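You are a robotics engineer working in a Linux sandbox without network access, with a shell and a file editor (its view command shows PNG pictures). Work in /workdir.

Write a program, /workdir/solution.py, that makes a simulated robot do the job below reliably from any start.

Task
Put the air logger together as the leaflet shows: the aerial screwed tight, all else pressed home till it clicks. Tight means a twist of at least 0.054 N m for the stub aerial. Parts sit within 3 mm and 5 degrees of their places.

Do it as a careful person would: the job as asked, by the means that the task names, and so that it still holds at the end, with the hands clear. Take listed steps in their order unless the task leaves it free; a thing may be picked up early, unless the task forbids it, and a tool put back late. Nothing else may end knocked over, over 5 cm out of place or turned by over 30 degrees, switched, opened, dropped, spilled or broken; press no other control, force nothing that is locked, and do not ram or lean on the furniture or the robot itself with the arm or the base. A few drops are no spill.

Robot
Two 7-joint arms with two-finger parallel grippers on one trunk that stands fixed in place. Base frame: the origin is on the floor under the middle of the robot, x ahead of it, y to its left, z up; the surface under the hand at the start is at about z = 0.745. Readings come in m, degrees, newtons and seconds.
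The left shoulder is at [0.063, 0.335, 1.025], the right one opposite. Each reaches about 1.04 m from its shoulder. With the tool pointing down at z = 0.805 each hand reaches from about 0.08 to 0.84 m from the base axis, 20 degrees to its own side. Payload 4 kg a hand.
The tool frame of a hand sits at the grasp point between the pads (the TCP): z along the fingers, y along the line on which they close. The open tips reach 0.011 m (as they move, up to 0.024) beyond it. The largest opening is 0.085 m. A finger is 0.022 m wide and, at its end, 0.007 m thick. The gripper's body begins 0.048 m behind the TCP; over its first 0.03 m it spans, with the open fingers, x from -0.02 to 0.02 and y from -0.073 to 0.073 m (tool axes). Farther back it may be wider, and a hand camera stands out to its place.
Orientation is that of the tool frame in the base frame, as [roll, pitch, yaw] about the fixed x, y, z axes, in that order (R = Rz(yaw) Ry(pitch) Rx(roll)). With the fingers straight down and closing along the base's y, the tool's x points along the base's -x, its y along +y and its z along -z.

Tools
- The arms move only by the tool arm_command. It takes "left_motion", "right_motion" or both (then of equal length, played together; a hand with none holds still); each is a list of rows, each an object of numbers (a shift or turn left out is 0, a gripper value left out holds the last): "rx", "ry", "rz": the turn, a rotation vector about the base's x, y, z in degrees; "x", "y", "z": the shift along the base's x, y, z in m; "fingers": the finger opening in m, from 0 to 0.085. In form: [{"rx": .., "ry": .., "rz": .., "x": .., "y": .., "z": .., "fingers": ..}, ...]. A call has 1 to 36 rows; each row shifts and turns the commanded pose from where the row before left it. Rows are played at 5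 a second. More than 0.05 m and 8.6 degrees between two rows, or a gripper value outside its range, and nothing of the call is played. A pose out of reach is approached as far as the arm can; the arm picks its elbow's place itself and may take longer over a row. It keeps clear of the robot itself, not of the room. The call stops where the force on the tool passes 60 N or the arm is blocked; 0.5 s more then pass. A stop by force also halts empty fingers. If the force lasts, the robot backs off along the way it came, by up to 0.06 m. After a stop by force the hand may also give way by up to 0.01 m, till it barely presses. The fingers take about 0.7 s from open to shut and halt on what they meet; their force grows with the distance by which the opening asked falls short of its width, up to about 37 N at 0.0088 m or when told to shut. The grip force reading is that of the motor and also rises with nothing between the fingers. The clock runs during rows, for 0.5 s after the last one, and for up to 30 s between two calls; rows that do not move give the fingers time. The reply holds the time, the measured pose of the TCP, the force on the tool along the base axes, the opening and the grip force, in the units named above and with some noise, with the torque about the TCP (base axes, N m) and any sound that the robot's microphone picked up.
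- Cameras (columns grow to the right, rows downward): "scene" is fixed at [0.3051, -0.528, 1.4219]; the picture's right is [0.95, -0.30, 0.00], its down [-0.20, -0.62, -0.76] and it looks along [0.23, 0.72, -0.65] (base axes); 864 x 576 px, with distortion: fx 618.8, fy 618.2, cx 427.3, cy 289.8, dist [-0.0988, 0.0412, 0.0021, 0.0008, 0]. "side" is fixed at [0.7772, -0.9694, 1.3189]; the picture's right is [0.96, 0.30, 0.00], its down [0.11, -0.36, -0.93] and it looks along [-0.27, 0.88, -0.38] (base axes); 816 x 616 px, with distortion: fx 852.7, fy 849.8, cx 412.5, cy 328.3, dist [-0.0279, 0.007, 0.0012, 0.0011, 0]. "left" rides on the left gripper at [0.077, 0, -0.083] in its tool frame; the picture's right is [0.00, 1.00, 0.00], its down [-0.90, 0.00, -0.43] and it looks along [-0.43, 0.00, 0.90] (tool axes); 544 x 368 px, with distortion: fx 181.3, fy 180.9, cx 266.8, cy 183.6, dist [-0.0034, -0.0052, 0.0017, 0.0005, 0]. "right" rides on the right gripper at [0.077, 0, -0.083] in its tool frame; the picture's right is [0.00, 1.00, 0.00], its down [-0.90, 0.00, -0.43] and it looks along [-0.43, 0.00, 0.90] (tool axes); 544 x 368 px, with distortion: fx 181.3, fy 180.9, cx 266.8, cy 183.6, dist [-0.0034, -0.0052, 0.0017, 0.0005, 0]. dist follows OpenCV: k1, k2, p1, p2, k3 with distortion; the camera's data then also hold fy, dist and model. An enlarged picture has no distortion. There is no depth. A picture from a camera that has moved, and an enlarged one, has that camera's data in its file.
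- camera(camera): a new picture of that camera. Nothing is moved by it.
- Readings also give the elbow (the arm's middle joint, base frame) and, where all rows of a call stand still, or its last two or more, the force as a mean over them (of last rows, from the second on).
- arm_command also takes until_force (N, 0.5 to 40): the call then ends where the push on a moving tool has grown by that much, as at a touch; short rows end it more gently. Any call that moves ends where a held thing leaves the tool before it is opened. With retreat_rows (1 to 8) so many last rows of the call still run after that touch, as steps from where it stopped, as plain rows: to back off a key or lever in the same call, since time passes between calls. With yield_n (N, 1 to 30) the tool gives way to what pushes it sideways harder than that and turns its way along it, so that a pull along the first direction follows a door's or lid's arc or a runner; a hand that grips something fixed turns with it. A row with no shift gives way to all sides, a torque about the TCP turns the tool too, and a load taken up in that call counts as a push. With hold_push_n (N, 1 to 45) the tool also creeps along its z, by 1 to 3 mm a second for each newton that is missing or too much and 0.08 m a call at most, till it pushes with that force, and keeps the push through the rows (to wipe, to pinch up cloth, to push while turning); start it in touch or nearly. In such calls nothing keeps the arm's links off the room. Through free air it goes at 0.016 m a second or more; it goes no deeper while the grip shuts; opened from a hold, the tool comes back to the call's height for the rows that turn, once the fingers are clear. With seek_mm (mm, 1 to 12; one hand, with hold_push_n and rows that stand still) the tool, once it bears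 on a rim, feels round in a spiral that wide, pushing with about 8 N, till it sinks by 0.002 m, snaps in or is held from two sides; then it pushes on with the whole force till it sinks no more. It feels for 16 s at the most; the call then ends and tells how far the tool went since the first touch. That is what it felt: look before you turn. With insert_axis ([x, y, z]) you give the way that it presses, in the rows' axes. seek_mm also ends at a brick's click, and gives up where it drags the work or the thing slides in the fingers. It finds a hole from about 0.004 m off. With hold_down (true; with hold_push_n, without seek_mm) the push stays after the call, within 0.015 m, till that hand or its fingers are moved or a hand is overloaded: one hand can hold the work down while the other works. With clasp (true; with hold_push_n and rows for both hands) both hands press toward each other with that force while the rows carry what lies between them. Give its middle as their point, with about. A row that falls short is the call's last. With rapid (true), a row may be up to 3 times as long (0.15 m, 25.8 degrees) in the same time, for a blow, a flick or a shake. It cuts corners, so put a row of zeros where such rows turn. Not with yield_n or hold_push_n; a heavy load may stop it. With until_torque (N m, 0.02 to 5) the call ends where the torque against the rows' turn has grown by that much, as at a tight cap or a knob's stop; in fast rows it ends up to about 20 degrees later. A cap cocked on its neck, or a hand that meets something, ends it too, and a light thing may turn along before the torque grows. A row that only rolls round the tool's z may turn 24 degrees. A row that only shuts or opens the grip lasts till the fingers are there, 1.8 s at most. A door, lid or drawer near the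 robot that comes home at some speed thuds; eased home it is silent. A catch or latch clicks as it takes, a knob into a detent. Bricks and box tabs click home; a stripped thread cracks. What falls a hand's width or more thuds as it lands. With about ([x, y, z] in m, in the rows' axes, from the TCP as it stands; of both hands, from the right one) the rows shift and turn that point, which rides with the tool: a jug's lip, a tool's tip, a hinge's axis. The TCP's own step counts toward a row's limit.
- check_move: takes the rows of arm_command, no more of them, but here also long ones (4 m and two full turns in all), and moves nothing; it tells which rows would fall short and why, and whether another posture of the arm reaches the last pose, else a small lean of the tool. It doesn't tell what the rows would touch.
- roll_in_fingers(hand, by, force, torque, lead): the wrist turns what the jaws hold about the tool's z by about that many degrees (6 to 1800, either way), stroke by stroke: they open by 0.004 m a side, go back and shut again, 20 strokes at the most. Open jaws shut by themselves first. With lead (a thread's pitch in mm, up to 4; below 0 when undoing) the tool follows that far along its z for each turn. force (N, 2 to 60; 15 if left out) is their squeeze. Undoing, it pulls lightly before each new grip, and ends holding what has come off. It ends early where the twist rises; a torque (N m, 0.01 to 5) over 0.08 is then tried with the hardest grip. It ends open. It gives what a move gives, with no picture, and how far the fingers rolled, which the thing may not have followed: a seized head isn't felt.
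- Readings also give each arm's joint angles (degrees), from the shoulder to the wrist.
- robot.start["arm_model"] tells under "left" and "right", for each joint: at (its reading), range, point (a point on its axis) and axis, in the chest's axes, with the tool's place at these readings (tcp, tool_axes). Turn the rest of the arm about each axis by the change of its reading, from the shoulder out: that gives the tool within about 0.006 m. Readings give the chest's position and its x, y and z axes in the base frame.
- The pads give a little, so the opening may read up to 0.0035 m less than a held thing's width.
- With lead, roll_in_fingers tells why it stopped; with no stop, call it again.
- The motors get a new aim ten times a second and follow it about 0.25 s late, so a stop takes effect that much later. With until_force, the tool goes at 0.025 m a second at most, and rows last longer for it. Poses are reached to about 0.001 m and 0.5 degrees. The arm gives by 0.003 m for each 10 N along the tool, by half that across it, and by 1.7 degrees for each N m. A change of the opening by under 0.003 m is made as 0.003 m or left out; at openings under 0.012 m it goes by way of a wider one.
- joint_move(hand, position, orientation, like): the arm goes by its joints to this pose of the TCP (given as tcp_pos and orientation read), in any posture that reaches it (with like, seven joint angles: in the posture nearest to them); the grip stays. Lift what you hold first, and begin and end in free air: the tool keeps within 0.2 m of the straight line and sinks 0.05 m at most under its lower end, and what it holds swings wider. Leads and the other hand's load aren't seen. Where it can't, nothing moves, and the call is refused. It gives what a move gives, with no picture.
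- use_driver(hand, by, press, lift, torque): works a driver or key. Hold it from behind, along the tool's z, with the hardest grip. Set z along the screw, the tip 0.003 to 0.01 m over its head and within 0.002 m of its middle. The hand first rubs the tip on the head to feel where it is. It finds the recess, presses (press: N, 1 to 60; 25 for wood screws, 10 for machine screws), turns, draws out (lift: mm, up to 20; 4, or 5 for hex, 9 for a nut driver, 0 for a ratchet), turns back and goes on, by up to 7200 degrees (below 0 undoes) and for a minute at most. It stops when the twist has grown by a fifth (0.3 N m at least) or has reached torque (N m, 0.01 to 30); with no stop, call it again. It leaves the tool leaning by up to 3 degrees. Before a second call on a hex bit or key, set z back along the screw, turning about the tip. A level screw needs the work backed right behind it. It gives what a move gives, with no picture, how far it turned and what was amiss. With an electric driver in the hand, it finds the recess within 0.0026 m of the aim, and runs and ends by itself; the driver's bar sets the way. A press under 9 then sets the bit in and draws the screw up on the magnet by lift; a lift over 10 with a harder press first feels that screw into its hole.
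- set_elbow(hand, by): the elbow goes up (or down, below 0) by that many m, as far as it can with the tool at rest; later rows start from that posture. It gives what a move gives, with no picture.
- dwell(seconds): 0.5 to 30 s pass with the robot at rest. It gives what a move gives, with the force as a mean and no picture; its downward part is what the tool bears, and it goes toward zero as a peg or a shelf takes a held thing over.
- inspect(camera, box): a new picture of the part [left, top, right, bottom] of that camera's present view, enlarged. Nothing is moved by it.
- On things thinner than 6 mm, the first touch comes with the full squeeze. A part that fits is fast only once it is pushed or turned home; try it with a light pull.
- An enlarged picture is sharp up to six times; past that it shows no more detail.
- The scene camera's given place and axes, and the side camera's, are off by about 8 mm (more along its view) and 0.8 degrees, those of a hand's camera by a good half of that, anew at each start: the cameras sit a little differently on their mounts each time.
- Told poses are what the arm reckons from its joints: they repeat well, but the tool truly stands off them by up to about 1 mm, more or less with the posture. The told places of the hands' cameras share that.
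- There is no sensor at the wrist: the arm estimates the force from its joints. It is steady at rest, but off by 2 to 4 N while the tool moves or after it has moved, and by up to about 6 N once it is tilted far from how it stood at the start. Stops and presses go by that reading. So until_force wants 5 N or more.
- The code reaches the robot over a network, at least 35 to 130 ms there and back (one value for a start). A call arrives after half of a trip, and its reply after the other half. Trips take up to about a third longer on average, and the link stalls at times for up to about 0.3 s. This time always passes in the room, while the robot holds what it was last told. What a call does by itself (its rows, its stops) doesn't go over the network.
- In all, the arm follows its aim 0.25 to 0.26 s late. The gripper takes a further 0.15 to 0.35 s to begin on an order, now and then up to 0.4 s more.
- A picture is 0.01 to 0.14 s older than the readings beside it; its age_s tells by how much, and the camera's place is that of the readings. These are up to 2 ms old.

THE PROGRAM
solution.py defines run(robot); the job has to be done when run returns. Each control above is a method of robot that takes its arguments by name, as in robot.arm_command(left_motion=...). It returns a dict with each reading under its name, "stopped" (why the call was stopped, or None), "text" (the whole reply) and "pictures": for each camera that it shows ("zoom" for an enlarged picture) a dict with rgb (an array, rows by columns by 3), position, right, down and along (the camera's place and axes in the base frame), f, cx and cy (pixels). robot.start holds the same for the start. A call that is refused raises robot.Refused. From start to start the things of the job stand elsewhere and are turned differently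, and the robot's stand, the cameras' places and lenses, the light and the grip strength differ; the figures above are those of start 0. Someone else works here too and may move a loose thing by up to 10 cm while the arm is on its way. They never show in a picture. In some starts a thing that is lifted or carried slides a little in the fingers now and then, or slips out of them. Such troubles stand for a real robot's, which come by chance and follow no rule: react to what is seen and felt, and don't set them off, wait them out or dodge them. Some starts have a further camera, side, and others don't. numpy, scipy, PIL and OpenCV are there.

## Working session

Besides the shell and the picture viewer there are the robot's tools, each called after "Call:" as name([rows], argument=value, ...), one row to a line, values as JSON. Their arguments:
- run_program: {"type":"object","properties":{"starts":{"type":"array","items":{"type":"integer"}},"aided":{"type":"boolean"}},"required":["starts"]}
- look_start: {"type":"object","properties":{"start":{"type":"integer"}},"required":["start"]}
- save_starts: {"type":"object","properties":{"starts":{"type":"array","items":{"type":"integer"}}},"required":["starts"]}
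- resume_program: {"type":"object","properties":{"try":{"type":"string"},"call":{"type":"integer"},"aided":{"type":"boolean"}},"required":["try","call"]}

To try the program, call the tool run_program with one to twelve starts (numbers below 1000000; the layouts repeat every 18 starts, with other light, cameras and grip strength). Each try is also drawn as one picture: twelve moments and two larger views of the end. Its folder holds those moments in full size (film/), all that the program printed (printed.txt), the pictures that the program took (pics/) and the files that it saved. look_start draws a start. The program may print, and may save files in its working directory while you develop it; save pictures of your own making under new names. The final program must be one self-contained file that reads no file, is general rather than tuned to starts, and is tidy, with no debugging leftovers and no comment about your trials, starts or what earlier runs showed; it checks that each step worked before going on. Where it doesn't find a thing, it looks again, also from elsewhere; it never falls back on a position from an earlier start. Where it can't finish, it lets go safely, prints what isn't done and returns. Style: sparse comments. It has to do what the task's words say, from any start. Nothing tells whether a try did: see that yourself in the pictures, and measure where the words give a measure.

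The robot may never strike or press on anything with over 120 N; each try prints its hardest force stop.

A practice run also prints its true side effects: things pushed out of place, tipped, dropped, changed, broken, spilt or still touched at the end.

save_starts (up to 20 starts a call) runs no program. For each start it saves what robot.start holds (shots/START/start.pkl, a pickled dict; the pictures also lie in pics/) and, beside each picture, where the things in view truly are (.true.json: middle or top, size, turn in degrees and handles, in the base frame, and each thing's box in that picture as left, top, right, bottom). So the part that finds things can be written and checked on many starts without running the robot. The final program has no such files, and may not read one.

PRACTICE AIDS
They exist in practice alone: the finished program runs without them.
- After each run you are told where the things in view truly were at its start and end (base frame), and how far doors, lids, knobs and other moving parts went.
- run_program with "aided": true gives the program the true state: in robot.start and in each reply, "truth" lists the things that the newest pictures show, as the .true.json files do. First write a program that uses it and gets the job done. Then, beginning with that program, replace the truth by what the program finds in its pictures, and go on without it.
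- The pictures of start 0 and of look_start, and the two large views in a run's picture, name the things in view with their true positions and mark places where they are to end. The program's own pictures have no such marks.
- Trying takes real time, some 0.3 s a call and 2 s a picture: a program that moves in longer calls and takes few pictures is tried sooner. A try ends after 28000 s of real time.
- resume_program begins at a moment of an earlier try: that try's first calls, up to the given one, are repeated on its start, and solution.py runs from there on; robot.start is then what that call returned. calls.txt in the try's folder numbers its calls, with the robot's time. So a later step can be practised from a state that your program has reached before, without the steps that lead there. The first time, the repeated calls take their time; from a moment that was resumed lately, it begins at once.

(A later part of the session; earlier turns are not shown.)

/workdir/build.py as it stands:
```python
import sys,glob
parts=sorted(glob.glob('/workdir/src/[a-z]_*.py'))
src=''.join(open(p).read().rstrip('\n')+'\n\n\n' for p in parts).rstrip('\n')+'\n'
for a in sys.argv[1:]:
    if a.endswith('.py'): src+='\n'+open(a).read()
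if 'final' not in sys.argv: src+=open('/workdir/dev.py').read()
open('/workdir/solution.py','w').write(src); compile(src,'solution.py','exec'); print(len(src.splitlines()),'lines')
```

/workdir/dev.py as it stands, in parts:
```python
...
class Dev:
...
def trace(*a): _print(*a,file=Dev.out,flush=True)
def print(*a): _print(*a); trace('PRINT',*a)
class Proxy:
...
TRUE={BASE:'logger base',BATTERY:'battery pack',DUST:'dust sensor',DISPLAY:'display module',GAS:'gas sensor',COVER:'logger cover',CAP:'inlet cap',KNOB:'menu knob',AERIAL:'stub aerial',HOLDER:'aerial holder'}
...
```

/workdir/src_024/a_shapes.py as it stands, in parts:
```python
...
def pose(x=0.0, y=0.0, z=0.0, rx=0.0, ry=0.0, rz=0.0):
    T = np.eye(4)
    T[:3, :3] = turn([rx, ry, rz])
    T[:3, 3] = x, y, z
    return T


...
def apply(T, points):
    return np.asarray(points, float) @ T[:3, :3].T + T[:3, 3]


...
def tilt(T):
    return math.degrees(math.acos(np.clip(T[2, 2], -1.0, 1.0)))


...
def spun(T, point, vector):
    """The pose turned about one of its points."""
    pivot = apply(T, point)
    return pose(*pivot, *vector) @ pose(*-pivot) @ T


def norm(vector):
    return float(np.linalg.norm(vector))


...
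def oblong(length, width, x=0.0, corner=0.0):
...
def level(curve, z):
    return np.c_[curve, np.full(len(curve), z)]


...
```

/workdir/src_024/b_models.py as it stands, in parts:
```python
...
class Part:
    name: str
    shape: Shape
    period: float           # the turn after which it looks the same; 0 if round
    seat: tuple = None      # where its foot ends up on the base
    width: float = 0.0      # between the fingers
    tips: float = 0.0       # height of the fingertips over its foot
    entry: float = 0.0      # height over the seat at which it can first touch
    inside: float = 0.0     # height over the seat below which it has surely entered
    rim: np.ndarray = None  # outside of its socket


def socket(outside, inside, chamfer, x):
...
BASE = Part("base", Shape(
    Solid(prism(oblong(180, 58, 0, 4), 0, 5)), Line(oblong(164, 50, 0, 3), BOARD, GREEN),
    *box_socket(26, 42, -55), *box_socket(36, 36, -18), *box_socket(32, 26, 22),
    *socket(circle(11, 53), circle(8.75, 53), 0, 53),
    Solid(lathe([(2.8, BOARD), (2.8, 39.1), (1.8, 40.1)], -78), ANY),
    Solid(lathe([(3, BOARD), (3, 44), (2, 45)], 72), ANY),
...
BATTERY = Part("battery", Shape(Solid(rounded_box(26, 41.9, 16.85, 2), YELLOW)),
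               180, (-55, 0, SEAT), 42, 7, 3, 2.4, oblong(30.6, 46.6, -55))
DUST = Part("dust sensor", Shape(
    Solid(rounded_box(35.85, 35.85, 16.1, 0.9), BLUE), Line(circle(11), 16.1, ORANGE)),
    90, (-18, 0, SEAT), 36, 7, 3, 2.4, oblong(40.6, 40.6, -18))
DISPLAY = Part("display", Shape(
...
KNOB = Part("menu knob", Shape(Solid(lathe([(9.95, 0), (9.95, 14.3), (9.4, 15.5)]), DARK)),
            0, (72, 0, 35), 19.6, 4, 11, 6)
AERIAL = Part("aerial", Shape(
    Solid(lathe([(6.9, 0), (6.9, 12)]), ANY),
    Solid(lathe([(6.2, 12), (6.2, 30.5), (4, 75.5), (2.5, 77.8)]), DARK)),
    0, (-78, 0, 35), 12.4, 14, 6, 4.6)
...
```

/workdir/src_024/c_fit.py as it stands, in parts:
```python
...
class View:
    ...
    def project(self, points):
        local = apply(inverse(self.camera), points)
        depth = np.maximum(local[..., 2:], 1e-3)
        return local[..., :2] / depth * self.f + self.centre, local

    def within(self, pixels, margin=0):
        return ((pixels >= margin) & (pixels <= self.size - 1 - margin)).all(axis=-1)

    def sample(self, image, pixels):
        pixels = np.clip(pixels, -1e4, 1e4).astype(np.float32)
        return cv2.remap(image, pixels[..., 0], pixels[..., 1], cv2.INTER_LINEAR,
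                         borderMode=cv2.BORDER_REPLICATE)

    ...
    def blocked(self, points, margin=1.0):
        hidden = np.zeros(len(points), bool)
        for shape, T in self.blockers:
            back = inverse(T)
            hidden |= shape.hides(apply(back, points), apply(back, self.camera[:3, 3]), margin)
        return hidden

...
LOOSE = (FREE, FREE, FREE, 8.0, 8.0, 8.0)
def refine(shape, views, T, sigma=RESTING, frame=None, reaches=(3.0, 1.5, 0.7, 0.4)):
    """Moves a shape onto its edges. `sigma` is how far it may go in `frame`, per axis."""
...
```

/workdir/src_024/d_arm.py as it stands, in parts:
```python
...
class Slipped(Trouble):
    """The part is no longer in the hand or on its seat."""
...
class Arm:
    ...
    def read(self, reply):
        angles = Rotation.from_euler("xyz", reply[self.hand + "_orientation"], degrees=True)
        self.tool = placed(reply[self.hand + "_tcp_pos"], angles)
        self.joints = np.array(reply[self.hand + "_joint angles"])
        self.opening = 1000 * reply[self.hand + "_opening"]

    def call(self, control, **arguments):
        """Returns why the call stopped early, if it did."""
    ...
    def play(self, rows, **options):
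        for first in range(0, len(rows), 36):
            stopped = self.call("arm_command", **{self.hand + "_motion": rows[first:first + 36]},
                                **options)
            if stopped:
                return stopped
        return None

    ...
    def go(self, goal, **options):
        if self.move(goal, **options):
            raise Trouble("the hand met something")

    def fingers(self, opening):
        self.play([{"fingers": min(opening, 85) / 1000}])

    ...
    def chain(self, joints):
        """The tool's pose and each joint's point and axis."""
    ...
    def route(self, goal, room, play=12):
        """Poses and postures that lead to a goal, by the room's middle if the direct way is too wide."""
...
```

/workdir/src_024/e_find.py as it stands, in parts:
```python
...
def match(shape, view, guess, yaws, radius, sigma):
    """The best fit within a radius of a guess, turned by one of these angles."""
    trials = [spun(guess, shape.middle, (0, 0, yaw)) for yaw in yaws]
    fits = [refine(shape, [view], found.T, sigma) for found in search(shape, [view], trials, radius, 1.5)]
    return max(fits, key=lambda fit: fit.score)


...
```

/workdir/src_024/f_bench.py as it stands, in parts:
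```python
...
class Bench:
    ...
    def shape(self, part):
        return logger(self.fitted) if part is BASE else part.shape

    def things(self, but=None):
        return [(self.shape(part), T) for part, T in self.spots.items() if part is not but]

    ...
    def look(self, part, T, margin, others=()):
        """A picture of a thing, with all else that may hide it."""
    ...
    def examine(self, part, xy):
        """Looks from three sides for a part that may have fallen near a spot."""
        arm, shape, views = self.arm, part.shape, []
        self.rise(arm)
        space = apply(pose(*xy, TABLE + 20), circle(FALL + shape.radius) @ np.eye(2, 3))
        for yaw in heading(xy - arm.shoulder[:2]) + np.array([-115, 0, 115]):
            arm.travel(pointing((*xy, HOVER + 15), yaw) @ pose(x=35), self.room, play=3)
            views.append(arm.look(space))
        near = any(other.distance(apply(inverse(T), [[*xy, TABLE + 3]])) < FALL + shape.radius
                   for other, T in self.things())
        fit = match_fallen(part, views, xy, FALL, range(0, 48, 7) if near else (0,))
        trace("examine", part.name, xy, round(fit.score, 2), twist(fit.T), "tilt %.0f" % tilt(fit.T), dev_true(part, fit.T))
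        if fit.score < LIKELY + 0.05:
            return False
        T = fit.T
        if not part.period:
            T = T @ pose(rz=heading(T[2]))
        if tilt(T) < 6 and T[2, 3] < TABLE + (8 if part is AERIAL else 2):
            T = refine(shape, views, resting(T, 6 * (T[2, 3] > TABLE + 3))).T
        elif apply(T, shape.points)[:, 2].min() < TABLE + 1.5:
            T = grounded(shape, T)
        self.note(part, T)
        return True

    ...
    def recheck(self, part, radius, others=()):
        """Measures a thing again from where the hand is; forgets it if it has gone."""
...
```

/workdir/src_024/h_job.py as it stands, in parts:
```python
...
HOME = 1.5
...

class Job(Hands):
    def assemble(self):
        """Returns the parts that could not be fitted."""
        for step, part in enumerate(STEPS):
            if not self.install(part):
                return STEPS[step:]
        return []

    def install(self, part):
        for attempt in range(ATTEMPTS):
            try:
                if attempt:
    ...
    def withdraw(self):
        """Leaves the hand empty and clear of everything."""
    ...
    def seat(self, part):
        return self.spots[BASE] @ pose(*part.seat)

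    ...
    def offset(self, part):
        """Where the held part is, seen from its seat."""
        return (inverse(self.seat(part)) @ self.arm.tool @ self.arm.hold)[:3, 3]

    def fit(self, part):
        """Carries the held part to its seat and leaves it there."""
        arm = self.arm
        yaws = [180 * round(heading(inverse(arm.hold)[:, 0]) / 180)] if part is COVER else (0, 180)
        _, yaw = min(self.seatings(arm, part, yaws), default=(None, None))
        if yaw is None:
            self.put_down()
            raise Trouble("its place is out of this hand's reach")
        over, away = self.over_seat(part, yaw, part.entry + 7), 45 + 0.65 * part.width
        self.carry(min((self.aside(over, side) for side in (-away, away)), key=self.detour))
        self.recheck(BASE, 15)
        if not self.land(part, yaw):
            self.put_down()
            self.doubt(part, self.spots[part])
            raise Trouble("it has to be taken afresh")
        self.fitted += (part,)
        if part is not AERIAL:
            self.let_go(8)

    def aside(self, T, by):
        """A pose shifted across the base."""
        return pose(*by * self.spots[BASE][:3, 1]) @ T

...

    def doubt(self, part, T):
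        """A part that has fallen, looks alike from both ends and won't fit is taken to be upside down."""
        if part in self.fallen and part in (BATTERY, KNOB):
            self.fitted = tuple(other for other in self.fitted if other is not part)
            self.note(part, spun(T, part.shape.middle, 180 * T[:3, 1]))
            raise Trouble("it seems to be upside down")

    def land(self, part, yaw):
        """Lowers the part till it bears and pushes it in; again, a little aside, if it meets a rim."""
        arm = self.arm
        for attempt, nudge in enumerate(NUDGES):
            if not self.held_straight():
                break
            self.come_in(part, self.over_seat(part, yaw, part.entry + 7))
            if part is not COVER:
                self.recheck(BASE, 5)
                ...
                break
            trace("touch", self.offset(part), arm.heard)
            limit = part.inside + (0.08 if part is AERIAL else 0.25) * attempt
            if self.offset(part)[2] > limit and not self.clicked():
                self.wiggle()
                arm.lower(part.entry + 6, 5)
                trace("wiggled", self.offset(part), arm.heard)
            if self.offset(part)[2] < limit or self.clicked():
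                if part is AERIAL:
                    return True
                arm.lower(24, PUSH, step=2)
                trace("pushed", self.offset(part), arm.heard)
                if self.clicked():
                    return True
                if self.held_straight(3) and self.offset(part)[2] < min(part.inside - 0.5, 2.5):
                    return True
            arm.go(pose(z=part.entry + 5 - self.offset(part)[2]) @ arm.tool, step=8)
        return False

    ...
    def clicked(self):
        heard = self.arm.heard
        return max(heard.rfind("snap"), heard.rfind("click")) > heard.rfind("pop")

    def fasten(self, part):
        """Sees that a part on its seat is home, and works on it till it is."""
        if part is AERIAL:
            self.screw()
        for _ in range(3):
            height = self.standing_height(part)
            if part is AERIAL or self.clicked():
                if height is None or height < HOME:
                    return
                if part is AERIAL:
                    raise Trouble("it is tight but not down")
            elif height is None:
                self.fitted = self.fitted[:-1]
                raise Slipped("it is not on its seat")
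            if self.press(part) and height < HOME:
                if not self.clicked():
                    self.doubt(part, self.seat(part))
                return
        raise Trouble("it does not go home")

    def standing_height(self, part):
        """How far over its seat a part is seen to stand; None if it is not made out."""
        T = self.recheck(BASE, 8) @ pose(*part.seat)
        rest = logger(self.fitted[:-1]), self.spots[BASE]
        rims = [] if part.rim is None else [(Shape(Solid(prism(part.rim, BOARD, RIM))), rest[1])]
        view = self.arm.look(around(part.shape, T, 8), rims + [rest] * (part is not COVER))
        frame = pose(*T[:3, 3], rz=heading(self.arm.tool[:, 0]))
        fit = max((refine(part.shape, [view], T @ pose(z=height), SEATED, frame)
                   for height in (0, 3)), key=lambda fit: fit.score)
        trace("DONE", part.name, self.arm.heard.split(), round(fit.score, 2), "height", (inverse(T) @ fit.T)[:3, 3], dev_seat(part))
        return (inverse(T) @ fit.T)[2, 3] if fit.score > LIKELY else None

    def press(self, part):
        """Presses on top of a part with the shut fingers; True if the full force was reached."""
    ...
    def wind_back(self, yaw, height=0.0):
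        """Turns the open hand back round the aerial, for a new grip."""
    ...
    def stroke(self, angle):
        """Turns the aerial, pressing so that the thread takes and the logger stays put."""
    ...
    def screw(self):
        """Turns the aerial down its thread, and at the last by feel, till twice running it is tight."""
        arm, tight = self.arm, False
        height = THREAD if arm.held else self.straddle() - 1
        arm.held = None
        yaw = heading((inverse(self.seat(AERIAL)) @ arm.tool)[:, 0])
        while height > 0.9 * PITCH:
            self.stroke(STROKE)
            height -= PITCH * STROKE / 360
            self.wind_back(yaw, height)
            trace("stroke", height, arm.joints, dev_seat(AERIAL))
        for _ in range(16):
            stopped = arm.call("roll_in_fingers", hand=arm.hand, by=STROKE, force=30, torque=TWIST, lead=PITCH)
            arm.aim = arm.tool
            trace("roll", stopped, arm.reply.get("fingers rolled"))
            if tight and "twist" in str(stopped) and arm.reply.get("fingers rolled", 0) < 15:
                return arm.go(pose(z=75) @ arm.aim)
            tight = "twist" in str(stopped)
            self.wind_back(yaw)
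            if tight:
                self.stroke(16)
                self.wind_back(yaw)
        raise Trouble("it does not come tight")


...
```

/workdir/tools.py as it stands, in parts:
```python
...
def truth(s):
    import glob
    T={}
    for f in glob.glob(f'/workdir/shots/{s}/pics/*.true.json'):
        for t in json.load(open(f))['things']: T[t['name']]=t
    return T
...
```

```bash
cd /workdir; python - <<'E'
import re
def sub(f,a,b,n=1):
    s=open('src/'+f).read(); assert s.count(a)==n,(f,a,s.count(a)); open('src/'+f,'w').write(s.replace(a,b))
sub('b_models.py','''    rim: np.ndarray = None  # outside of its socket
''','''    rim: np.ndarray = None  # outside of its socket
    mark: str = None        # the end that bears a dark label, fan or bore
''')
sub('b_models.py','oblong(30.6, 46.6, -55))','oblong(30.6, 46.6, -55), "top")')
sub('b_models.py','oblong(40.6, 40.6, -18))','oblong(40.6, 40.6, -18), "top")')
sub('b_models.py','19.6, 4, 11, 6)','19.6, 4, 11, 6, mark="foot")')
s=open('src/e_find.py').read()
s=s.rstrip('\n')+'''


def upended(part, views, T):
    """Whether the dark mark of a part shows on the other end than this pose has it."""
    half, votes = round(0.66 * part.shape.high[0]), 0.0
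    grid = np.mgrid[-half:half:0.5, -half:half:0.5].T
    for end, z, way in (("foot", 0, -1), ("top", part.shape.high[2], 1)):
        patch = apply(T, level(grid.reshape(-1, 2), z))
        for view in views:
            ray, pixels = view.camera[:3, 3] - patch.mean(axis=0), view.project(patch)[0]
            facing = way * ray @ T[:3, 2] / norm(ray)
            if facing > 0.2 and view.within(pixels).all() and not view.blocked(patch[::7]).any():
                face = view.sample(view.rgb, pixels.reshape(grid.shape)).max(axis=2) + 5
                filled = cv2.morphologyEx(face, cv2.MORPH_CLOSE, np.ones((17, 17), np.uint8))
                marked = np.percentile(1 - face / filled, 93) > 0.2
                trace("mark", end, round(facing, 2), np.percentile(1 - face / filled, 93))
                votes += facing if marked == (end == part.mark) else -facing
    return votes < 0
'''
open('src/e_find.py','w').write(s)
sub('f_bench.py','''        T = fit.T
        if not part.period:
''','''        T = fit.T
        for view in views:
            view.blockers += self.things()
        if part.mark and upended(part, views, T):
            T = refine(shape, views, spun(T, shape.middle, 180 * T[:3, 1]), LOOSE).T
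            trace("upended", tilt(T))
        if not part.period:
''')
s=open('src/h_job.py').read()
a=s.index('    def doubt('); b=s.index('    def land(')
open('src/h_job.py','w').write(s[:a]+s[b:])
sub('h_job.py','''            self.doubt(part, self.spots[part])
''','')
sub('h_job.py','''            if self.press(part) and height < HOME:
                if not self.clicked():
                    self.doubt(part, self.seat(part))
                return
''','''            if self.press(part) and height < HOME:
                return
''')
sub('h_job.py','''        if part is AERIAL:
            self.screw()
        for _ in range(3):''','''        if part is AERIAL and not self.tight:
            self.screw()
        for _ in range(3):''')
sub('h_job.py','T = self.recheck(BASE, 8) @ pose(*part.seat)','T = self.recheck(BASE, 18 if part is AERIAL else 8) @ pose(*part.seat)')
sub('h_job.py','''class Job(Hands):
''','''class Job(Hands):
    tight = False

''')
sub('h_job.py','''        arm, tight = self.arm, False
''','''        arm, stops = self.arm, 0
''')
sub('h_job.py','''            if tight and "twist" in str(stopped) and arm.reply.get("fingers rolled", 0) < 15:
                return arm.go(pose(z=75) @ arm.aim)
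            tight = "twist" in str(stopped)
            self.wind_back(yaw)
            if tight:
                self.stroke(16)
                self.wind_back(yaw)
''','''            if "twist" not in str(stopped):
                stops = 0
            else:
                stops = stops + 1 if arm.reply.get("fingers rolled", 0) < 15 else 1
            self.wind_back(yaw)
            if stops == 2:
                self.stroke(9)
                self.tight = True
                return arm.go(pose(z=75) @ arm.aim)
''')
E
cat > exp/chaos.py <<'E'
class Chaos: part=None; stage=None; done=set(); rng=None
def _drop(arm,toward=None):
    part=arm.held; Chaos.part=None; arm.held=None
    d=np.zeros(3) if toward is None else toward/max(norm(toward),1e-6)*0.018
    rows=[dict(x=d[0],y=d[1],z=d[2]) for _ in range(4)]; rows[0]['fingers']=(arm.opening+5)/1000
    try: arm.play(rows+[{}]*3)
    except Slipped: pass
    arm.aim=arm.tool; arm.go(pose(z=60)@arm.aim); arm.fingers(60); arm.look(None)
    t=Dev.truth.get(TRUE[part]); trace('DROPPED',part.name,Chaos.stage,t['centre'],'tilt',t['tilt'],'tool',arm.tool[:3,3])
    raise Slipped('drop %s %s'%(Chaos.stage,t['tilt']))
_travel,_fit,_come=Arm.travel,Job.fit,Job.come_in
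def travel(arm,goal,room,play=12):
    if Chaos.part and Chaos.stage=='carry' and arm.held:
        legs=arm.route(goal,room,play)
        if legs:
            end=legs[0][1]; s=Chaos.rng.uniform(0.05,0.85); q=arm.joints+s*(end-arm.joints)
            T,U=arm.chain(q)[0],arm.chain(q+0.1*(end-arm.joints))[0]
            arm.call('joint_move',hand=arm.hand,position=(T[:3,3]/1000).tolist(),orientation=Rotation.from_matrix(T[:3,:3]).as_euler('xyz',degrees=True).tolist(),like=q.tolist()); arm.aim=arm.tool
            _drop(arm,(U-T)[:3,3]*[1,1,0])
    return _travel(arm,goal,room,play)
def come_in(self,part,goal):
    if Chaos.part and Chaos.stage=='base':
        _come(self,part,self.aside(goal,self.offset(part)[1]*Chaos.rng.uniform(-0.3,0.9))); _drop(self.arm)
    return _come(self,part,goal)
def fit(self,part):
    if part not in Chaos.done:
        Chaos.done.add(part); Chaos.part=part; Chaos.stage=Chaos.rng.choice(['lift','carry','base'],p=[.15,.55,.3])
        if Chaos.stage=='lift':
            self.arm.go(pose(z=Chaos.rng.uniform(0,35))@self.arm.aim); _drop(self.arm)
    return _fit(self,part)
Arm.travel,Job.fit,Job.come_in=travel,fit,come_in
def run(robot):
    job=Job(robot); Chaos.rng=np.random.default_rng(int(robot.start['pictures']['left']['rgb'].sum()))
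    left=job.assemble(); job.withdraw(); print('LEFT',[p.name for p in left])
E
python build.py exp/chaos.py
```

```text
1782 lines
```

```bash
cd /workdir; sed -i "s/^def print(\*a): _print(\*a); trace('PRINT',\*a)/def print(*a):\n    if not globals().get('QUIET') or a[0] in('real','LEFT'): _print(*a)\n    trace('PRINT',*a)/" dev.py; echo "QUIET=True" >> exp/chaos.py; python build.py exp/chaos.py
cat > sm.sh <<'E'
#!/bin/bash
# one line per event of a run's traces
for d in runs/$1*; do echo "== $d"; grep -E '^(PRINT|DROPPED|shift|examine|upended)' $d/trace.txt | python -c "
import sys,re
out=[]
for l in sys.stdin:
    l=l.strip()
    if l.startswith('DROPPED'): m=re.match(r'DROPPED (.*) (\w+) \[(.*?)\] tilt (\S+)',l); out.append('\n  %s %s z%s t%s:'%(m[1],m[2],m[3].split(',')[2],m[4]))
    elif l.startswith('examine'): m=re.match(r'examine .*?\] (\S+) \[.*?\] tilt (\d+)(?: true-est \[(.*?)\] tilt (\d+))?',l); e=max(abs(float(x)) for x in m[3].split()) if m[3] else -1; out.append('ex(%s t%s/%s e%.0f)'%(m[1],m[2],m[4],e))
    elif l.startswith('shift'): p=l.split(); out.append('sh(%s%s c%.0f)'%(p[1][0],p[2],float(p[4])))
    elif l.startswith('upended'): out.append('UPENDED')
    elif ': drop ' not in l: out.append('{'+l[6:70]+'}')
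print(' '.join(out))"; done
E
chmod +x sm.sh
```

```text
1785 lines
```

Call:
run_program(starts=[14,15,16,17,0,1,2,7], aided=true)

```text
start 14: the program ran to its end; ended at 1138 s after 529 calls; force stops 0; side effects: none; picture: runs/026_start14/film.png
truly, at the start (base frame, m): logger base middle [0.534, 0.19, 0.768], turned -44.0 degrees; battery pack middle [0.309, 0.356, 0.753], turned -67.0 degrees; dust sensor middle [0.56, 0.339, 0.753], turned -10.0 degrees; display module middle [0.386, -0.083, 0.757], turned -150.0 degrees; gas sensor middle [0.513, 0.304, 0.754], turned -74.0 degrees; logger cover middle [0.325, 0.063, 0.759], turned 108.0 degrees; inlet cap middle [0.377, -0.151, 0.753], turned 3.0 degrees; menu knob middle [0.457, 0.002, 0.753], turned 150.0 degrees; stub aerial middle [0.51, -0.053, 0.79], turned 93.0 degrees; aerial holder middle [0.51, -0.053, 0.752], turned -87.0 degrees; air logger leaflet middle [0.747, 0.189, 0.878], turned -89.0 degrees
truly, at the end (base frame, m): logger base middle [0.532, 0.193, 0.768], turned -44.0 degrees; battery pack middle [0.493, 0.231, 0.761], turned -44.0 degrees; dust sensor middle [0.519, 0.206, 0.761], turned -44.0 degrees; display module middle [0.548, 0.178, 0.764], turned 136.0 degrees; gas sensor middle [0.57, 0.156, 0.762], turned 103.0 degrees; logger cover middle [0.532, 0.193, 0.765], turned -44.0 degrees; inlet cap middle [0.519, 0.206, 0.782], turned 6.0 degrees; menu knob middle [0.584, 0.143, 0.788], turned -3.0 degrees; stub aerial middle [0.489, 0.121, 0.751], turned 8.0 degrees; aerial holder middle [0.51, -0.053, 0.752], turned -87.0 degrees; air logger leaflet middle [0.747, 0.189, 0.878], turned -89.0 degrees; file server middle [0.495, -0.5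, 0.797], turned -90.0 degrees; clogged fan middle [0.385, -0.67, 0.755], turned -90.0 degrees
LEFT ['aerial']
real 1785 cpu 284 pictures 198

start 15: the program ran to its end; ended at 3035 s after 683 calls; force stops 0; side effects: none; picture: runs/026_start15/film.png
truly, at the start (base frame, m): logger base middle [0.522, 0.165, 0.768], turned -94.0 degrees; battery pack middle [0.399, 0.169, 0.753], turned -157.0 degrees; dust sensor middle [0.536, 0.387, 0.753], turned -172.0 degrees; display module middle [0.617, 0.152, 0.757], turned -24.0 degrees; gas sensor middle [0.519, 0.287, 0.754], turned 146.0 degrees; logger cover middle [0.384, -0.094, 0.759], turned 88.0 degrees; inlet cap middle [0.474, 0.333, 0.753], turned 177.0 degrees; menu knob middle [0.601, -0.05, 0.753], turned 143.0 degrees; stub aerial middle [0.618, 0.055, 0.79], turned 58.0 degrees; steel thumb nut middle [0.545, -0.492, 0.849], turned -90.0 degrees; fan guard middle [0.545, -0.45, 0.839], turned -90.0 degrees; steel thumb nut middle [0.545, -0.408, 0.849], turned -90.0 degrees; dust filter middle [0.545, -0.45, 0.831], turned -90.0 degrees; fan shroud middle [0.545, -0.45, 0.822], turned -90.0 degrees; new fan middle [0.545, -0.45, 0.807], turned -90.0 degrees; file server middle [0.545, -0.45, 0.797], turned -90.0 degrees
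truly, at the end (base frame, m): logger base middle [0.522, 0.165, 0.768], turned -94.0 degrees; battery pack middle [0.526, 0.22, 0.761], turned 86.0 degrees; dust sensor middle [0.523, 0.183, 0.761], turned -4.0 degrees; display module middle [0.52, 0.143, 0.764], turned -95.0 degrees; gas sensor middle [0.517, 0.112, 0.762], turned 44.0 degrees; logger cover middle [0.425, 0.175, 0.759], turned -94.0 degrees; inlet cap middle [0.473, 0.333, 0.753], turned -180.0 degrees; menu knob middle [0.601, -0.05, 0.753], turned 143.0 degrees; stub aerial middle [0.618, 0.055, 0.79], turned 58.0 degrees; aerial holder middle [0.618, 0.055, 0.752], turned -122.0 degrees; steel thumb nut middle [0.545, -0.408, 0.849], turned -90.0 degrees; fan guard middle [0.545, -0.45, 0.839], turned -90.0 degrees; steel thumb nut middle [0.545, -0.492, 0.849], turned -90.0 degrees; dust filter middle [0.545, -0.45, 0.831], turned -90.0 degrees; fan shroud middle [0.545, -0.45, 0.822], turned -90.0 degrees; new fan middle [0.545, -0.45, 0.807], turned -90.0 degrees
LEFT ['cover', 'inlet cap', 'menu knob', 'aerial']
real 4519 cpu 1398 pictures 294

start 16: the program ran to its end; ended at 713 s after 347 calls; force stops 0; side effects: none; picture: runs/026_start16/film.png
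truly, at the start (base frame, m): logger base middle [0.379, 0.166, 0.768], turned 90.0 degrees; battery pack middle [0.483, 0.262, 0.753], turned 89.0 degrees; dust sensor middle [0.475, 0.372, 0.753], turned 24.0 degrees; display module middle [0.391, 0.454, 0.757], turned 22.0 degrees; gas sensor middle [0.479, -0.072, 0.754], turned 78.0 degrees; logger cover middle [0.308, 0.318, 0.759], turned 3.0 degrees; inlet cap middle [0.3, 0.205, 0.753], turned 42.0 degrees; menu knob middle [0.228, 0.146, 0.753], turned -70.0 degrees; stub aerial middle [0.52, 0.042, 0.79], turned 113.0 degrees; aerial holder middle [0.52, 0.042, 0.752], turned -67.0 degrees; steel thumb nut middle [0.445, -0.358, 0.849], turned -90.0 degrees; fan guard middle [0.445, -0.4, 0.839], turned -90.0 degrees; dust filter middle [0.445, -0.4, 0.831], turned -90.0 degrees; fan shroud middle [0.445, -0.4, 0.822], turned -90.0 degrees; file server middle [0.445, -0.4, 0.797], turned -90.0 degrees; air logger leaflet middle [0.717, 0.201, 0.878], turned -90.0 degrees
truly, at the end (base frame, m): logger base middle [0.378, 0.167, 0.768], turned 89.0 degrees; battery pack middle [0.378, 0.112, 0.761], turned 89.0 degrees; dust sensor middle [0.378, 0.149, 0.761], turned 179.0 degrees; display module middle [0.379, 0.189, 0.764], turned 89.0 degrees; gas sensor middle [0.379, 0.22, 0.762], turned -155.0 degrees; logger cover middle [0.308, 0.318, 0.759], turned 3.0 degrees; inlet cap middle [0.3, 0.205, 0.753], turned 42.0 degrees; menu knob middle [0.228, 0.146, 0.753], turned -70.0 degrees; stub aerial middle [0.52, 0.042, 0.79], turned 113.0 degrees; aerial holder middle [0.52, 0.042, 0.752], turned -67.0 degrees; air logger leaflet middle [0.717, 0.201, 0.878], turned -90.0 degrees
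LEFT ['cover', 'inlet cap', 'menu knob', 'aerial']
real 1069 cpu 140 pictures 115

start 17: the program ran to its end; ended at 1419 s after 618 calls; force stops 0; side effects: none; picture: runs/026_start17/film.png
truly, at the start (base frame, m): logger base middle [0.386, 0.12, 0.768], turned -180.0 degrees; battery pack middle [0.25, 0.105, 0.753], turned 157.0 degrees; dust sensor middle [0.306, 0.245, 0.753], turned -39.0 degrees; display module middle [0.48, 0.343, 0.757], turned -178.0 degrees; gas sensor middle [0.366, 0.014, 0.754], turned 177.0 degrees; logger cover middle [0.527, 0.147, 0.759], turned -88.0 degrees; inlet cap middle [0.444, 0.199, 0.753], turned -140.0 degrees; menu knob middle [0.286, -0.074, 0.753], turned -63.0 degrees; stub aerial middle [0.488, -0.083, 0.79], turned 83.0 degrees; aerial holder middle [0.488, -0.083, 0.752], turned -97.0 degrees; air logger leaflet middle [0.692, 0.137, 0.878], turned -89.0 degrees; steel thumb nut middle [0.445, -0.458, 0.849], turned -90.0 degrees
truly, at the end (base frame, m): logger base middle [0.384, 0.129, 0.768], turned 175.0 degrees; battery pack middle [0.439, 0.124, 0.761], turned -5.0 degrees; dust sensor middle [0.402, 0.127, 0.761], turned -95.0 degrees; display module middle [0.362, 0.131, 0.764], turned 175.0 degrees; gas sensor middle [0.331, 0.134, 0.762], turned -109.0 degrees; logger cover middle [0.384, 0.129, 0.765], turned 175.0 degrees; inlet cap middle [0.402, 0.127, 0.782], turned 123.0 degrees; menu knob middle [0.313, 0.136, 0.788], turned -4.0 degrees; stub aerial middle [0.462, 0.122, 0.819], turned 28.0 degrees; air logger leaflet middle [0.692, 0.137, 0.878], turned -89.0 degrees; aerial holder middle [0.488, -0.083, 0.752], turned -97.0 degrees; steel thumb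 nut middle [0.445, -0.458, 0.849], turned -90.0 degrees; fan guard middle [0.445, -0.5, 0.839], turned -90.0 degrees; dust filter middle [0.445, -0.5, 0.831], turned -90.0 degrees; steel thumb nut middle [0.445, -0.542, 0.849], turned -90.0 degrees; fan shroud middle [0.445, -0.5, 0.822], turned -90.0 degrees
LEFT []
real 2153 cpu 354 pictures 196

start 0: the program ran to its end; ended at 1910 s after 607 calls; force stops 0; side effects: none; picture: runs/026_start0/film.png
truly, at the start (base frame, m): logger base middle [0.548, 0.219, 0.768], turned -149.0 degrees; battery pack middle [0.348, 0.227, 0.753], turned -1.0 degrees; dust sensor middle [0.485, 0.378, 0.753], turned -11.0 degrees; display module middle [0.374, 0.337, 0.757], turned -75.0 degrees; gas sensor middle [0.687, 0.233, 0.754], turned -111.0 degrees; logger cover middle [0.473, 0.002, 0.759], turned -68.0 degrees; inlet cap middle [0.524, -0.174, 0.753], turned -155.0 degrees; menu knob middle [0.349, -0.064, 0.753], turned -173.0 degrees; stub aerial middle [0.677, 0.012, 0.79], turned 80.0 degrees; air logger leaflet middle [0.844, 0.129, 0.878], turned -84.0 degrees; aerial holder middle [0.677, 0.012, 0.752], turned -100.0 degrees
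truly, at the end (base frame, m): logger base middle [0.572, 0.156, 0.768], turned -154.0 degrees; battery pack middle [0.621, 0.181, 0.761], turned 27.0 degrees; dust sensor middle [0.588, 0.165, 0.761], turned -154.0 degrees; display module middle [0.552, 0.147, 0.764], turned 26.0 degrees; gas sensor middle [0.728, 0.219, 0.754], turned -116.0 degrees; logger cover middle [0.473, 0.002, 0.759], turned -68.0 degrees; inlet cap middle [0.524, -0.174, 0.753], turned -155.0 degrees; menu knob middle [0.349, -0.064, 0.753], turned -173.0 degrees; stub aerial middle [0.677, 0.012, 0.79], turned 80.0 degrees; air logger leaflet middle [0.85, 0.131, 0.878], turned -85.0 degrees; aerial holder middle [0.677, 0.012, 0.752], turned -100.0 degrees; steel thumb nut middle [0.545, -0.408, 0.849], turned -90.0 degrees; fan guard middle [0.545, -0.45, 0.839], turned -90.0 degrees; steel thumb nut middle [0.545, -0.492, 0.849], turned -90.0 degrees; dust filter middle [0.545, -0.45, 0.831], turned -90.0 degrees; fan shroud middle [0.545, -0.45, 0.822], turned -90.0 degrees
LEFT ['gas sensor', 'cover', 'inlet cap', 'menu knob', 'aerial']
real 2699 cpu 596 pictures 256

start 1: the program ran to its end; ended at 3122 s after 732 calls; force stops 0; side effects: none; picture: runs/026_start1/film.png
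truly, at the start (base frame, m): logger base middle [0.43, 0.078, 0.768], turned 90.0 degrees; battery pack middle [0.525, 0.015, 0.753], turned 81.0 degrees; dust sensor middle [0.369, 0.373, 0.753], turned -59.0 degrees; display module middle [0.486, 0.284, 0.757], turned -75.0 degrees; gas sensor middle [0.417, 0.283, 0.754], turned -120.0 degrees; logger cover middle [0.292, 0.1, 0.759], turned 6.0 degrees; inlet cap middle [0.3, -0.07, 0.753], turned -20.0 degrees; menu knob middle [0.286, -0.019, 0.753], turned 177.0 degrees; stub aerial middle [0.564, -0.05, 0.79], turned 111.0 degrees; aerial holder middle [0.564, -0.05, 0.752], turned -69.0 degrees
truly, at the end (base frame, m): logger base middle [0.431, 0.078, 0.768], turned 89.0 degrees; battery pack middle [0.43, 0.023, 0.761], turned 89.0 degrees; dust sensor middle [0.431, 0.06, 0.761], turned 179.0 degrees; display module middle [0.432, 0.1, 0.764], turned -91.0 degrees; gas sensor middle [0.432, 0.131, 0.762], turned 135.0 degrees; logger cover middle [0.333, 0.087, 0.759], turned 87.0 degrees; inlet cap middle [0.3, -0.07, 0.753], turned -20.0 degrees; menu knob middle [0.286, -0.019, 0.753], turned 177.0 degrees; stub aerial middle [0.564, -0.05, 0.79], turned 111.0 degrees; steel thumb nut middle [0.445, -0.458, 0.849], turned -90.0 degrees; fan guard middle [0.445, -0.5, 0.839], turned -90.0 degrees; dust filter middle [0.445, -0.5, 0.831], turned -90.0 degrees; steel thumb nut middle [0.445, -0.542, 0.849], turned -90.0 degrees; fan shroud middle [0.445, -0.5, 0.822], turned -90.0 degrees; new fan middle [0.445, -0.5, 0.807], turned -90.0 degrees; aerial holder middle [0.564, -0.05, 0.752], turned -69.0 degrees
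LEFT ['cover', 'inlet cap', 'menu knob', 'aerial']
real 4532 cpu 1299 pictures 320

start 2: the program ran to its end; ended at 1148 s after 516 calls; force stops 0; side effects: none; picture: runs/026_start2/film.png
truly, at the start (base frame, m): logger base middle [0.614, 0.249, 0.768], turned 84.0 degrees; battery pack middle [0.403, 0.361, 0.753], turned -115.0 degrees; dust sensor middle [0.471, 0.423, 0.753], turned 71.0 degrees; display module middle [0.546, 0.096, 0.757], turned -138.0 degrees; gas sensor middle [0.46, 0.074, 0.754], turned 53.0 degrees; logger cover middle [0.424, 0.232, 0.759], turned -169.0 degrees; inlet cap middle [0.508, -0.008, 0.753], turned -168.0 degrees; menu knob middle [0.445, 0.126, 0.753], turned -166.0 degrees; stub aerial middle [0.578, -0.01, 0.79], turned 59.0 degrees; aerial holder middle [0.578, -0.01, 0.752], turned -121.0 degrees; air logger leaflet middle [0.803, 0.13, 0.878], turned -96.0 degrees; steel thumb nut middle [0.495, -0.458, 0.849], turned -90.0 degrees; fan guard middle [0.495, -0.5, 0.839], turned -90.0 degrees; dust filter middle [0.495, -0.5, 0.831], turned -90.0 degrees
truly, at the end (base frame, m): logger base middle [0.615, 0.249, 0.768], turned 82.0 degrees; battery pack middle [0.607, 0.195, 0.761], turned 82.0 degrees; dust sensor middle [0.612, 0.231, 0.761], turned 172.0 degrees; display module middle [0.618, 0.271, 0.764], turned 82.0 degrees; gas sensor middle [0.622, 0.302, 0.762], turned -56.0 degrees; logger cover middle [0.615, 0.249, 0.765], turned 82.0 degrees; inlet cap middle [0.612, 0.231, 0.782], turned -29.0 degrees; menu knob middle [0.624, 0.321, 0.788], turned 125.0 degrees; stub aerial middle [0.604, 0.172, 0.819], turned 170.0 degrees; air logger leaflet middle [0.803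, 0.13, 0.878], turned -96.0 degrees; aerial holder middle [0.578, -0.01, 0.752], turned -121.0 degrees; dust filter middle [0.495, -0.5, 0.831], turned -90.0 degrees; fan shroud middle [0.495, -0.5, 0.822], turned -90.0 degrees; new fan middle [0.495, -0.5, 0.807], turned -90.0 degrees; file server middle [0.495, -0.5, 0.797], turned -90.0 degrees; clogged fan middle [0.385, -0.67, 0.755], turned -90.0 degrees
LEFT []
real 1723 cpu 266 pictures 160

start 7: the program ran to its end; ended at 1712 s after 607 calls; force stops 0; side effects: none; picture: runs/026_start7/film.png
truly, at the start (base frame, m): logger base middle [0.631, 0.363, 0.768], turned -26.0 degrees; battery pack middle [0.464, 0.212, 0.753], turned -90.0 degrees; dust sensor middle [0.462, 0.321, 0.753], turned 21.0 degrees; display module middle [0.561, 0.202, 0.757], turned 155.0 degrees; gas sensor middle [0.577, 0.102, 0.754], turned -82.0 degrees; logger cover middle [0.724, 0.168, 0.759], turned 99.0 degrees; inlet cap middle [0.514, 0.078, 0.753], turned 7.0 degrees; menu knob middle [0.709, -0.022, 0.753], turned 24.0 degrees; stub aerial middle [0.586, -0.112, 0.79], turned 67.0 degrees; steel thumb nut middle [0.595, -0.542, 0.849], turned -90.0 degrees; fan guard middle [0.595, -0.5, 0.839], turned -90.0 degrees; steel thumb nut middle [0.595, -0.458, 0.849], turned -90.0 degrees; dust filter middle [0.595, -0.5, 0.831], turned -90.0 degrees; fan shroud middle [0.595, -0.5, 0.822], turned -90.0 degrees; new fan middle [0.595, -0.5, 0.807], turned -90.0 degrees; file server middle [0.595, -0.5, 0.797], turned -90.0 degrees
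truly, at the end (base frame, m): logger base middle [0.628, 0.364, 0.768], turned -26.0 degrees; battery pack middle [0.578, 0.388, 0.761], turned -26.0 degrees; dust sensor middle [0.611, 0.372, 0.761], turned -26.0 degrees; display module middle [0.647, 0.355, 0.764], turned -26.0 degrees; gas sensor middle [0.675, 0.341, 0.762], turned -67.0 degrees; logger cover middle [0.601, 0.213, 0.759], turned -19.0 degrees; inlet cap middle [0.514, 0.078, 0.753], turned 7.0 degrees; menu knob middle [0.709, -0.022, 0.753], turned 24.0 degrees; stub aerial middle [0.586, -0.112, 0.79], turned 67.0 degrees; air logger leaflet middle [0.884, 0.098, 0.878], turned -89.0 degrees; aerial holder middle [0.586, -0.112, 0.752], turned -113.0 degrees; steel thumb nut middle [0.595, -0.458, 0.849], turned -90.0 degrees; fan guard middle [0.595, -0.5, 0.839], turned -90.0 degrees; dust filter middle [0.595, -0.5, 0.831], turned -90.0 degrees; steel thumb nut middle [0.595, -0.542, 0.849], turned -90.0 degrees; fan shroud middle [0.595, -0.5, 0.822], turned -90.0 degrees
LEFT ['cover', 'inlet cap', 'menu knob', 'aerial']
real 2521 cpu 588 pictures 213
```

```bash
cd /workdir; ./sm.sh 026
```

```text
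== runs/026_start0
{battery: it slipped out of the fingers} ex(1.0 t0/0 e1) 
  battery carry z 0.753 t0: ex(0.92 t2/0 e0) {battery: the base is not where it was} {battery: it slipped out of the fingers} ex(0.97 t7/7 e1) sh(l0 c4) 
  dust sensor lift z 0.753 t0: ex(0.94 t0/0 e1) {dust sensor: it slipped out of the fingers} ex(0.94 t0/0 e0) 
  display carry z 0.757 t0: ex(0.78 t0/0 e1) {display: it slipped out of the fingers} ex(0.86 t0/0 e1) 
  gas sensor carry z 0.754 t0: ex(0.38 t136/0 e141) ex(0.41 t86/0 e299) ex(0.3 t108/0 e120) ex(0.38 t110/0 e203) ex(0.81 t1/0 e1) {gas sensor: the fingers met something} ex(0.35 t97/0 e318) ex(0.5 t40/0 e495) ex(0.45 t136/0 e204) ex(0.82 t0/0 e1) {gas sensor: the fingers met something} ex(0.34 t87/0 e299) ex(0.39 t74/0 e29) ex(0.37 t99/0 e163) ex(0.85 t0/0 e1) {gas sensor: the fingers met something} ex(0.33 t86/0 e298) ex(0.5 t40/0 e503) ex(0.44 t135/0 e204) ex(0.86 t0/0 e1) {gas sensor: the fingers met something} ex(0.34 t86/0 e298) ex(0.51 t40/0 e491) ex(0.42 t136/0 e204) ex(0.85 t0/0 e1) {gas sensor: the grip missed} ex(0.34 t87/0 e297) ex(0.5 t40/0 e491) ex(0.4 t136/0 e204) ex(0.86 t0/0 e1) {gas sensor: the grip missed} {LEFT ['gas sensor', 'cover', 'inlet cap', 'menu knob', 'aerial']} {real 2699 cpu 596 pictures 256}
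== runs/026_start1

  battery carry z 0.753 t0: ex(0.87 t0/0 e1) {dust sensor: it slipped out of the fingers} ex(0.95 t0/0 e1) 
  dust sensor base z 0.757 t13: ex(0.93 t14/13 e0) sh(l0 c3) 
  display carry z 0.757 t0: ex(0.93 t0/0 e0) 
  gas sensor carry z 0.754 t0: ex(0.87 t0/0 e1) 
  cover base z 0.759 t180: ex(0.16 t4/180 e80) ex(0.53 t1/180 e1) ex(0.2 t6/180 e392) ex(0.58 t0/180 e0) ex(0.18 t3/180 e360) ex(0.19 t4/180 e70) ex(0.2 t3/180 e65) ex(0.22 t2/180 e366) ex(0.0 t0/180 e745) {cover: not found: cover} ex(0.56 t1/180 e1) ex(0.21 t2/180 e366) ex(0.57 t0/180 e0) ex(0.25 t1/180 e371) ex(0.18 t5/180 e70) ex(0.19 t0/180 e64) ex(0.2 t3/180 e381) ex(0.55 t1/180 e0) {cover: not found: cover} ex(0.56 t1/180 e1) ex(0.17 t4/180 e405) ex(0.58 t0/180 e0) ex(0.55 t0/180 e0) ex(0.18 t5/180 e70) ex(0.19 t0/180 e65) ex(0.23 t4/180 e378) ex(0.54 t0/180 e1) {cover: not found: cover} ex(0.56 t1/180 e1) ex(0.21 t2/180 e378) ex(0.58 t0/180 e0) ex(0.55 t0/180 e0) ex(0.18 t4/180 e70) ex(0.2 t3/180 e64) ex(0.0 t0/180 e745) ex(0.53 t1/180 e0) {cover: not found: cover} ex(0.56 t1/180 e0) ex(0.0 t0/180 e745) ex(0.57 t1/180 e0) ex(0.55 t0/180 e0) ex(0.17 t0/180 e70) ex(0.19 t3/180 e64) ex(0.0 t0/180 e745) ex(0.55 t0/180 e0) {cover: not found: cover} ex(0.56 t0/180 e0) ex(0.0 t0/180 e745) ex(0.57 t1/180 e1) ex(0.54 t0/180 e1) ex(0.19 t4/180 e70) ex(0.2 t0/180 e65) ex(0.24 t4/180 e392) ex(0.56 t0/180 e0) {cover: not found: cover} {LEFT ['cover', 'inlet cap', 'menu knob', 'aerial']} {real 4532 cpu 1299 pictures 320}
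== runs/026_start14
sh(l20 c6) {battery: the battery is not where it was} 
  battery carry z 0.753 t0: ex(0.94 t1/0 e1) 
  dust sensor carry z 0.753 t0: ex(0.25 t91/0 e32) ex(0.88 t1/0 e1) 
  display base z 0.767 t15: ex(0.83 t16/15 e1) sh(l0 c25) 
  gas sensor carry z 0.754 t0: ex(0.64 t0/0 e0) 
  cover carry z 0.759 t0: ex(0.44 t0/0 e33) ex(0.99 t0/0 e0) 
  inlet cap carry z 0.753 t0: ex(0.8 t0/0 e1) 
  menu knob carry z 0.753 t0: ex(0.93 t2/0 e1) 
  aerial carry z 0.751 t93: ex(0.72 t93/93 e1) sh(l90 c5) {aerial: the grip missed} {aerial: the aerial is not where it was} {aerial: the aerial is not where it was} {aerial: the aerial is not where it was} {aerial: the aerial is not where it was} {aerial: the aerial is not where it was} {LEFT ['aerial']} {real 1785 cpu 284 pictures 198}
== runs/026_start15

  battery carry z 0.753 t0: ex(0.9 t0/0 e1) 
  dust sensor carry z 0.753 t0: ex(0.85 t0/0 e1) 
  display carry z 0.761 t13: ex(0.8 t13/13 e1) sh(l0 c56) 
  gas sensor base z 0.754 t0: ex(0.86 t0/0 e1) 
  cover base z 0.759 t180: ex(0.18 t3/180 e64) ex(0.54 t2/180 e1) ex(0.37 t1/180 e13) ex(0.52 t1/180 e1) ex(0.53 t2/180 e1) ex(0.13 t5/180 e84) ex(0.19 t0/180 e63) ex(0.52 t3/180 e1) {REFUSED joint_move it found no way there; nothing moved} {cover: the robot refused a move (it found no way there; nothing } ex(0.54 t1/180 e1) ex(0.38 t2/180 e13) ex(0.55 t2/180 e1) ex(0.37 t3/180 e14) ex(0.12 t9/180 e79) ex(0.19 t1/180 e63) ex(0.52 t2/180 e1) {REFUSED joint_move it found no way there; nothing moved} {cover: the robot refused a move (it found no way there; nothing } ex(0.54 t2/180 e1) ex(0.37 t2/180 e13) ex(0.55 t1/180 e1) ex(0.54 t1/180 e1) ex(0.19 t6/180 e103) ex(0.14 t2/180 e59) ex(0.53 t1/180 e1) {REFUSED joint_move it found no way there; nothing moved} {cover: the robot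 refused a move (it found no way there; nothing } ex(0.54 t1/180 e1) ex(0.36 t3/180 e13) ex(0.54 t1/180 e1) ex(0.54 t2/180 e1) ex(0.19 t6/180 e103) ex(0.2 t1/180 e64) ex(0.52 t2/180 e1) {REFUSED joint_move it found no way there; nothing moved} {cover: the robot refused a move (it found no way there; nothing } ex(0.54 t2/180 e1) ex(0.37 t1/180 e13) ex(0.55 t1/180 e1) ex(0.53 t1/180 e1) ex(0.2 t5/180 e103) ex(0.19 t1/180 e64) ex(0.52 t2/180 e1) {REFUSED joint_move it found no way there; nothing moved} {cover: the robot refused a move (it found no way there; nothing } ex(0.53 t1/180 e1) ex(0.36 t2/180 e17) ex(0.55 t1/180 e1) ex(0.53 t1/180 e1) ex(0.18 t3/180 e103) ex(0.19 t0/180 e63) ex(0.53 t1/180 e1) {REFUSED joint_move it found no way there; nothing moved} {cover: the robot refused a move (it found no way there; nothing } {LEFT ['cover', 'inlet cap', 'menu knob', 'aerial']} {real 4519 cpu 1398 pictures 294}
== runs/026_start16

  battery base z 0.763 t6: ex(0.91 t7/6 e0) sh(l0 c3) 
  dust sensor carry z 0.753 t0: ex(0.84 t0/0 e0) 
  display base z 0.761 t28: ex(0.84 t28/28 e0) sh(l20 c70) 
  gas sensor carry z 0.753 t91: ex(0.21 t58/91 e138) ex(0.82 t91/91 e0) sh(l90 c0) sh(l50 c2) {REFUSED joint_move it found no way there; nothing moved} {cover: the robot refused a move (it found no way there; nothing } {REFUSED joint_move it found no way there; nothing moved} {cover: the robot refused a move (it found no way there; nothing } {REFUSED joint_move it found no way there; nothing moved} {cover: the robot refused a move (it found no way there; nothing } {REFUSED joint_move it found no way there; nothing moved} {cover: the robot refused a move (it found no way there; nothing } {REFUSED joint_move it found no way there; nothing moved} {cover: the robot refused a move (it found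 no way there; nothing } {REFUSED joint_move it found no way there; nothing moved} {cover: the robot refused a move (it found no way there; nothing } {REFUSED joint_move it found no way there; nothing moved} {cover: the robot refused a move (it found no way there; nothing } {LEFT ['cover', 'inlet cap', 'menu knob', 'aerial']} {real 1069 cpu 140 pictures 115}
== runs/026_start17

  battery carry z 0.753 t0: ex(0.95 t3/0 e1) 
  dust sensor carry z 0.753 t0: ex(0.93 t0/0 e0) {dust sensor: it slipped out of the fingers} ex(0.92 t0/0 e1) 
  display carry z 0.757 t0: ex(0.22 t3/0 e24) ex(0.87 t0/0 e1) 
  gas sensor base z 0.766 t0: ex(0.77 t1/0 e1) sh(l0 c83) 
  cover lift z 0.759 t0: ex(0.98 t1/0 e1) {inlet cap: it slipped out of the fingers} ex(0.8 t1/0 e1) 
  inlet cap base z 0.788 t0: ex(0.58 t2/0 e1) ex(0.75 t1/0 e1) sh(l0 c9) {inlet cap: it slipped out of the fingers} ex(0.74 t1/0 e1) 
  menu knob lift z 0.753 t0: ex(0.85 t2/0 e1) 
  aerial base z 0.784 t0: ex(0.77 t0/0 e1) {LEFT []} {real 2153 cpu 354 pictures 196}
== runs/026_start2

  battery base z 0.753 t0: ex(0.96 t3/0 e0) 
  dust sensor carry z 0.753 t0: ex(0.74 t0/0 e1) 
  display lift z 0.757 t0: ex(0.79 t1/0 e1) 
  gas sensor carry z 0.754 t0: ex(0.18 t105/0 e7) ex(0.38 t137/0 e125) ex(0.82 t0/0 e1) 
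  cover carry z 0.762 t4: ex(0.97 t2/4 e1) sh(l0 c16) 
  inlet cap carry z 0.753 t0: ex(0.88 t0/0 e0) 
  menu knob lift z 0.753 t0: ex(0.91 t1/0 e1) 
  aerial lift z 0.79 t0: ex(0.89 t0/0 e1) {LEFT []} {real 1723 cpu 266 pictures 160}
== runs/026_start7

  battery base z 0.763 t6: ex(0.87 t6/6 e0) sh(l0 c1) 
  dust sensor carry z 0.753 t0: ex(0.99 t1/0 e0) 
  display carry z 0.757 t0: ex(0.86 t1/0 e1) 
  gas sensor base z 0.766 t0: ex(0.72 t0/0 e0) sh(l0 c66) {gas sensor: it slipped out of the fingers} ex(0.84 t0/0 e0) {cover: it slipped out of the fingers} ex(0.99 t1/0 e1) 
  cover base z 0.759 t180: ex(0.17 t3/180 e44) ex(0.57 t0/180 e1) ex(0.58 t1/180 e0) ex(0.5 t1/180 e1) {REFUSED joint_move it found no way there; nothing moved} {cover: the robot refused a move (it found no way there; nothing } ex(0.61 t0/180 e1) {cover: it has to be taken afresh} {cover: it slipped out of the fingers} ex(0.58 t1/180 e0) ex(0.59 t1/180 e0) ex(0.31 t13/180 e48) ex(0.59 t1/180 e0) ex(0.31 t13/180 e47) ex(0.0 t0/180 e745) ex(0.26 t3/180 e353) ex(0.58 t1/180 e0) ex(0.22 t1/180 e324) {cover: not found: cover} ex(0.61 t1/180 e1) {cover: it slipped out of the fingers} {LEFT ['cover', 'inlet cap', 'menu knob', 'aerial']} {real 2521 cpu 588 pictures 213}
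```

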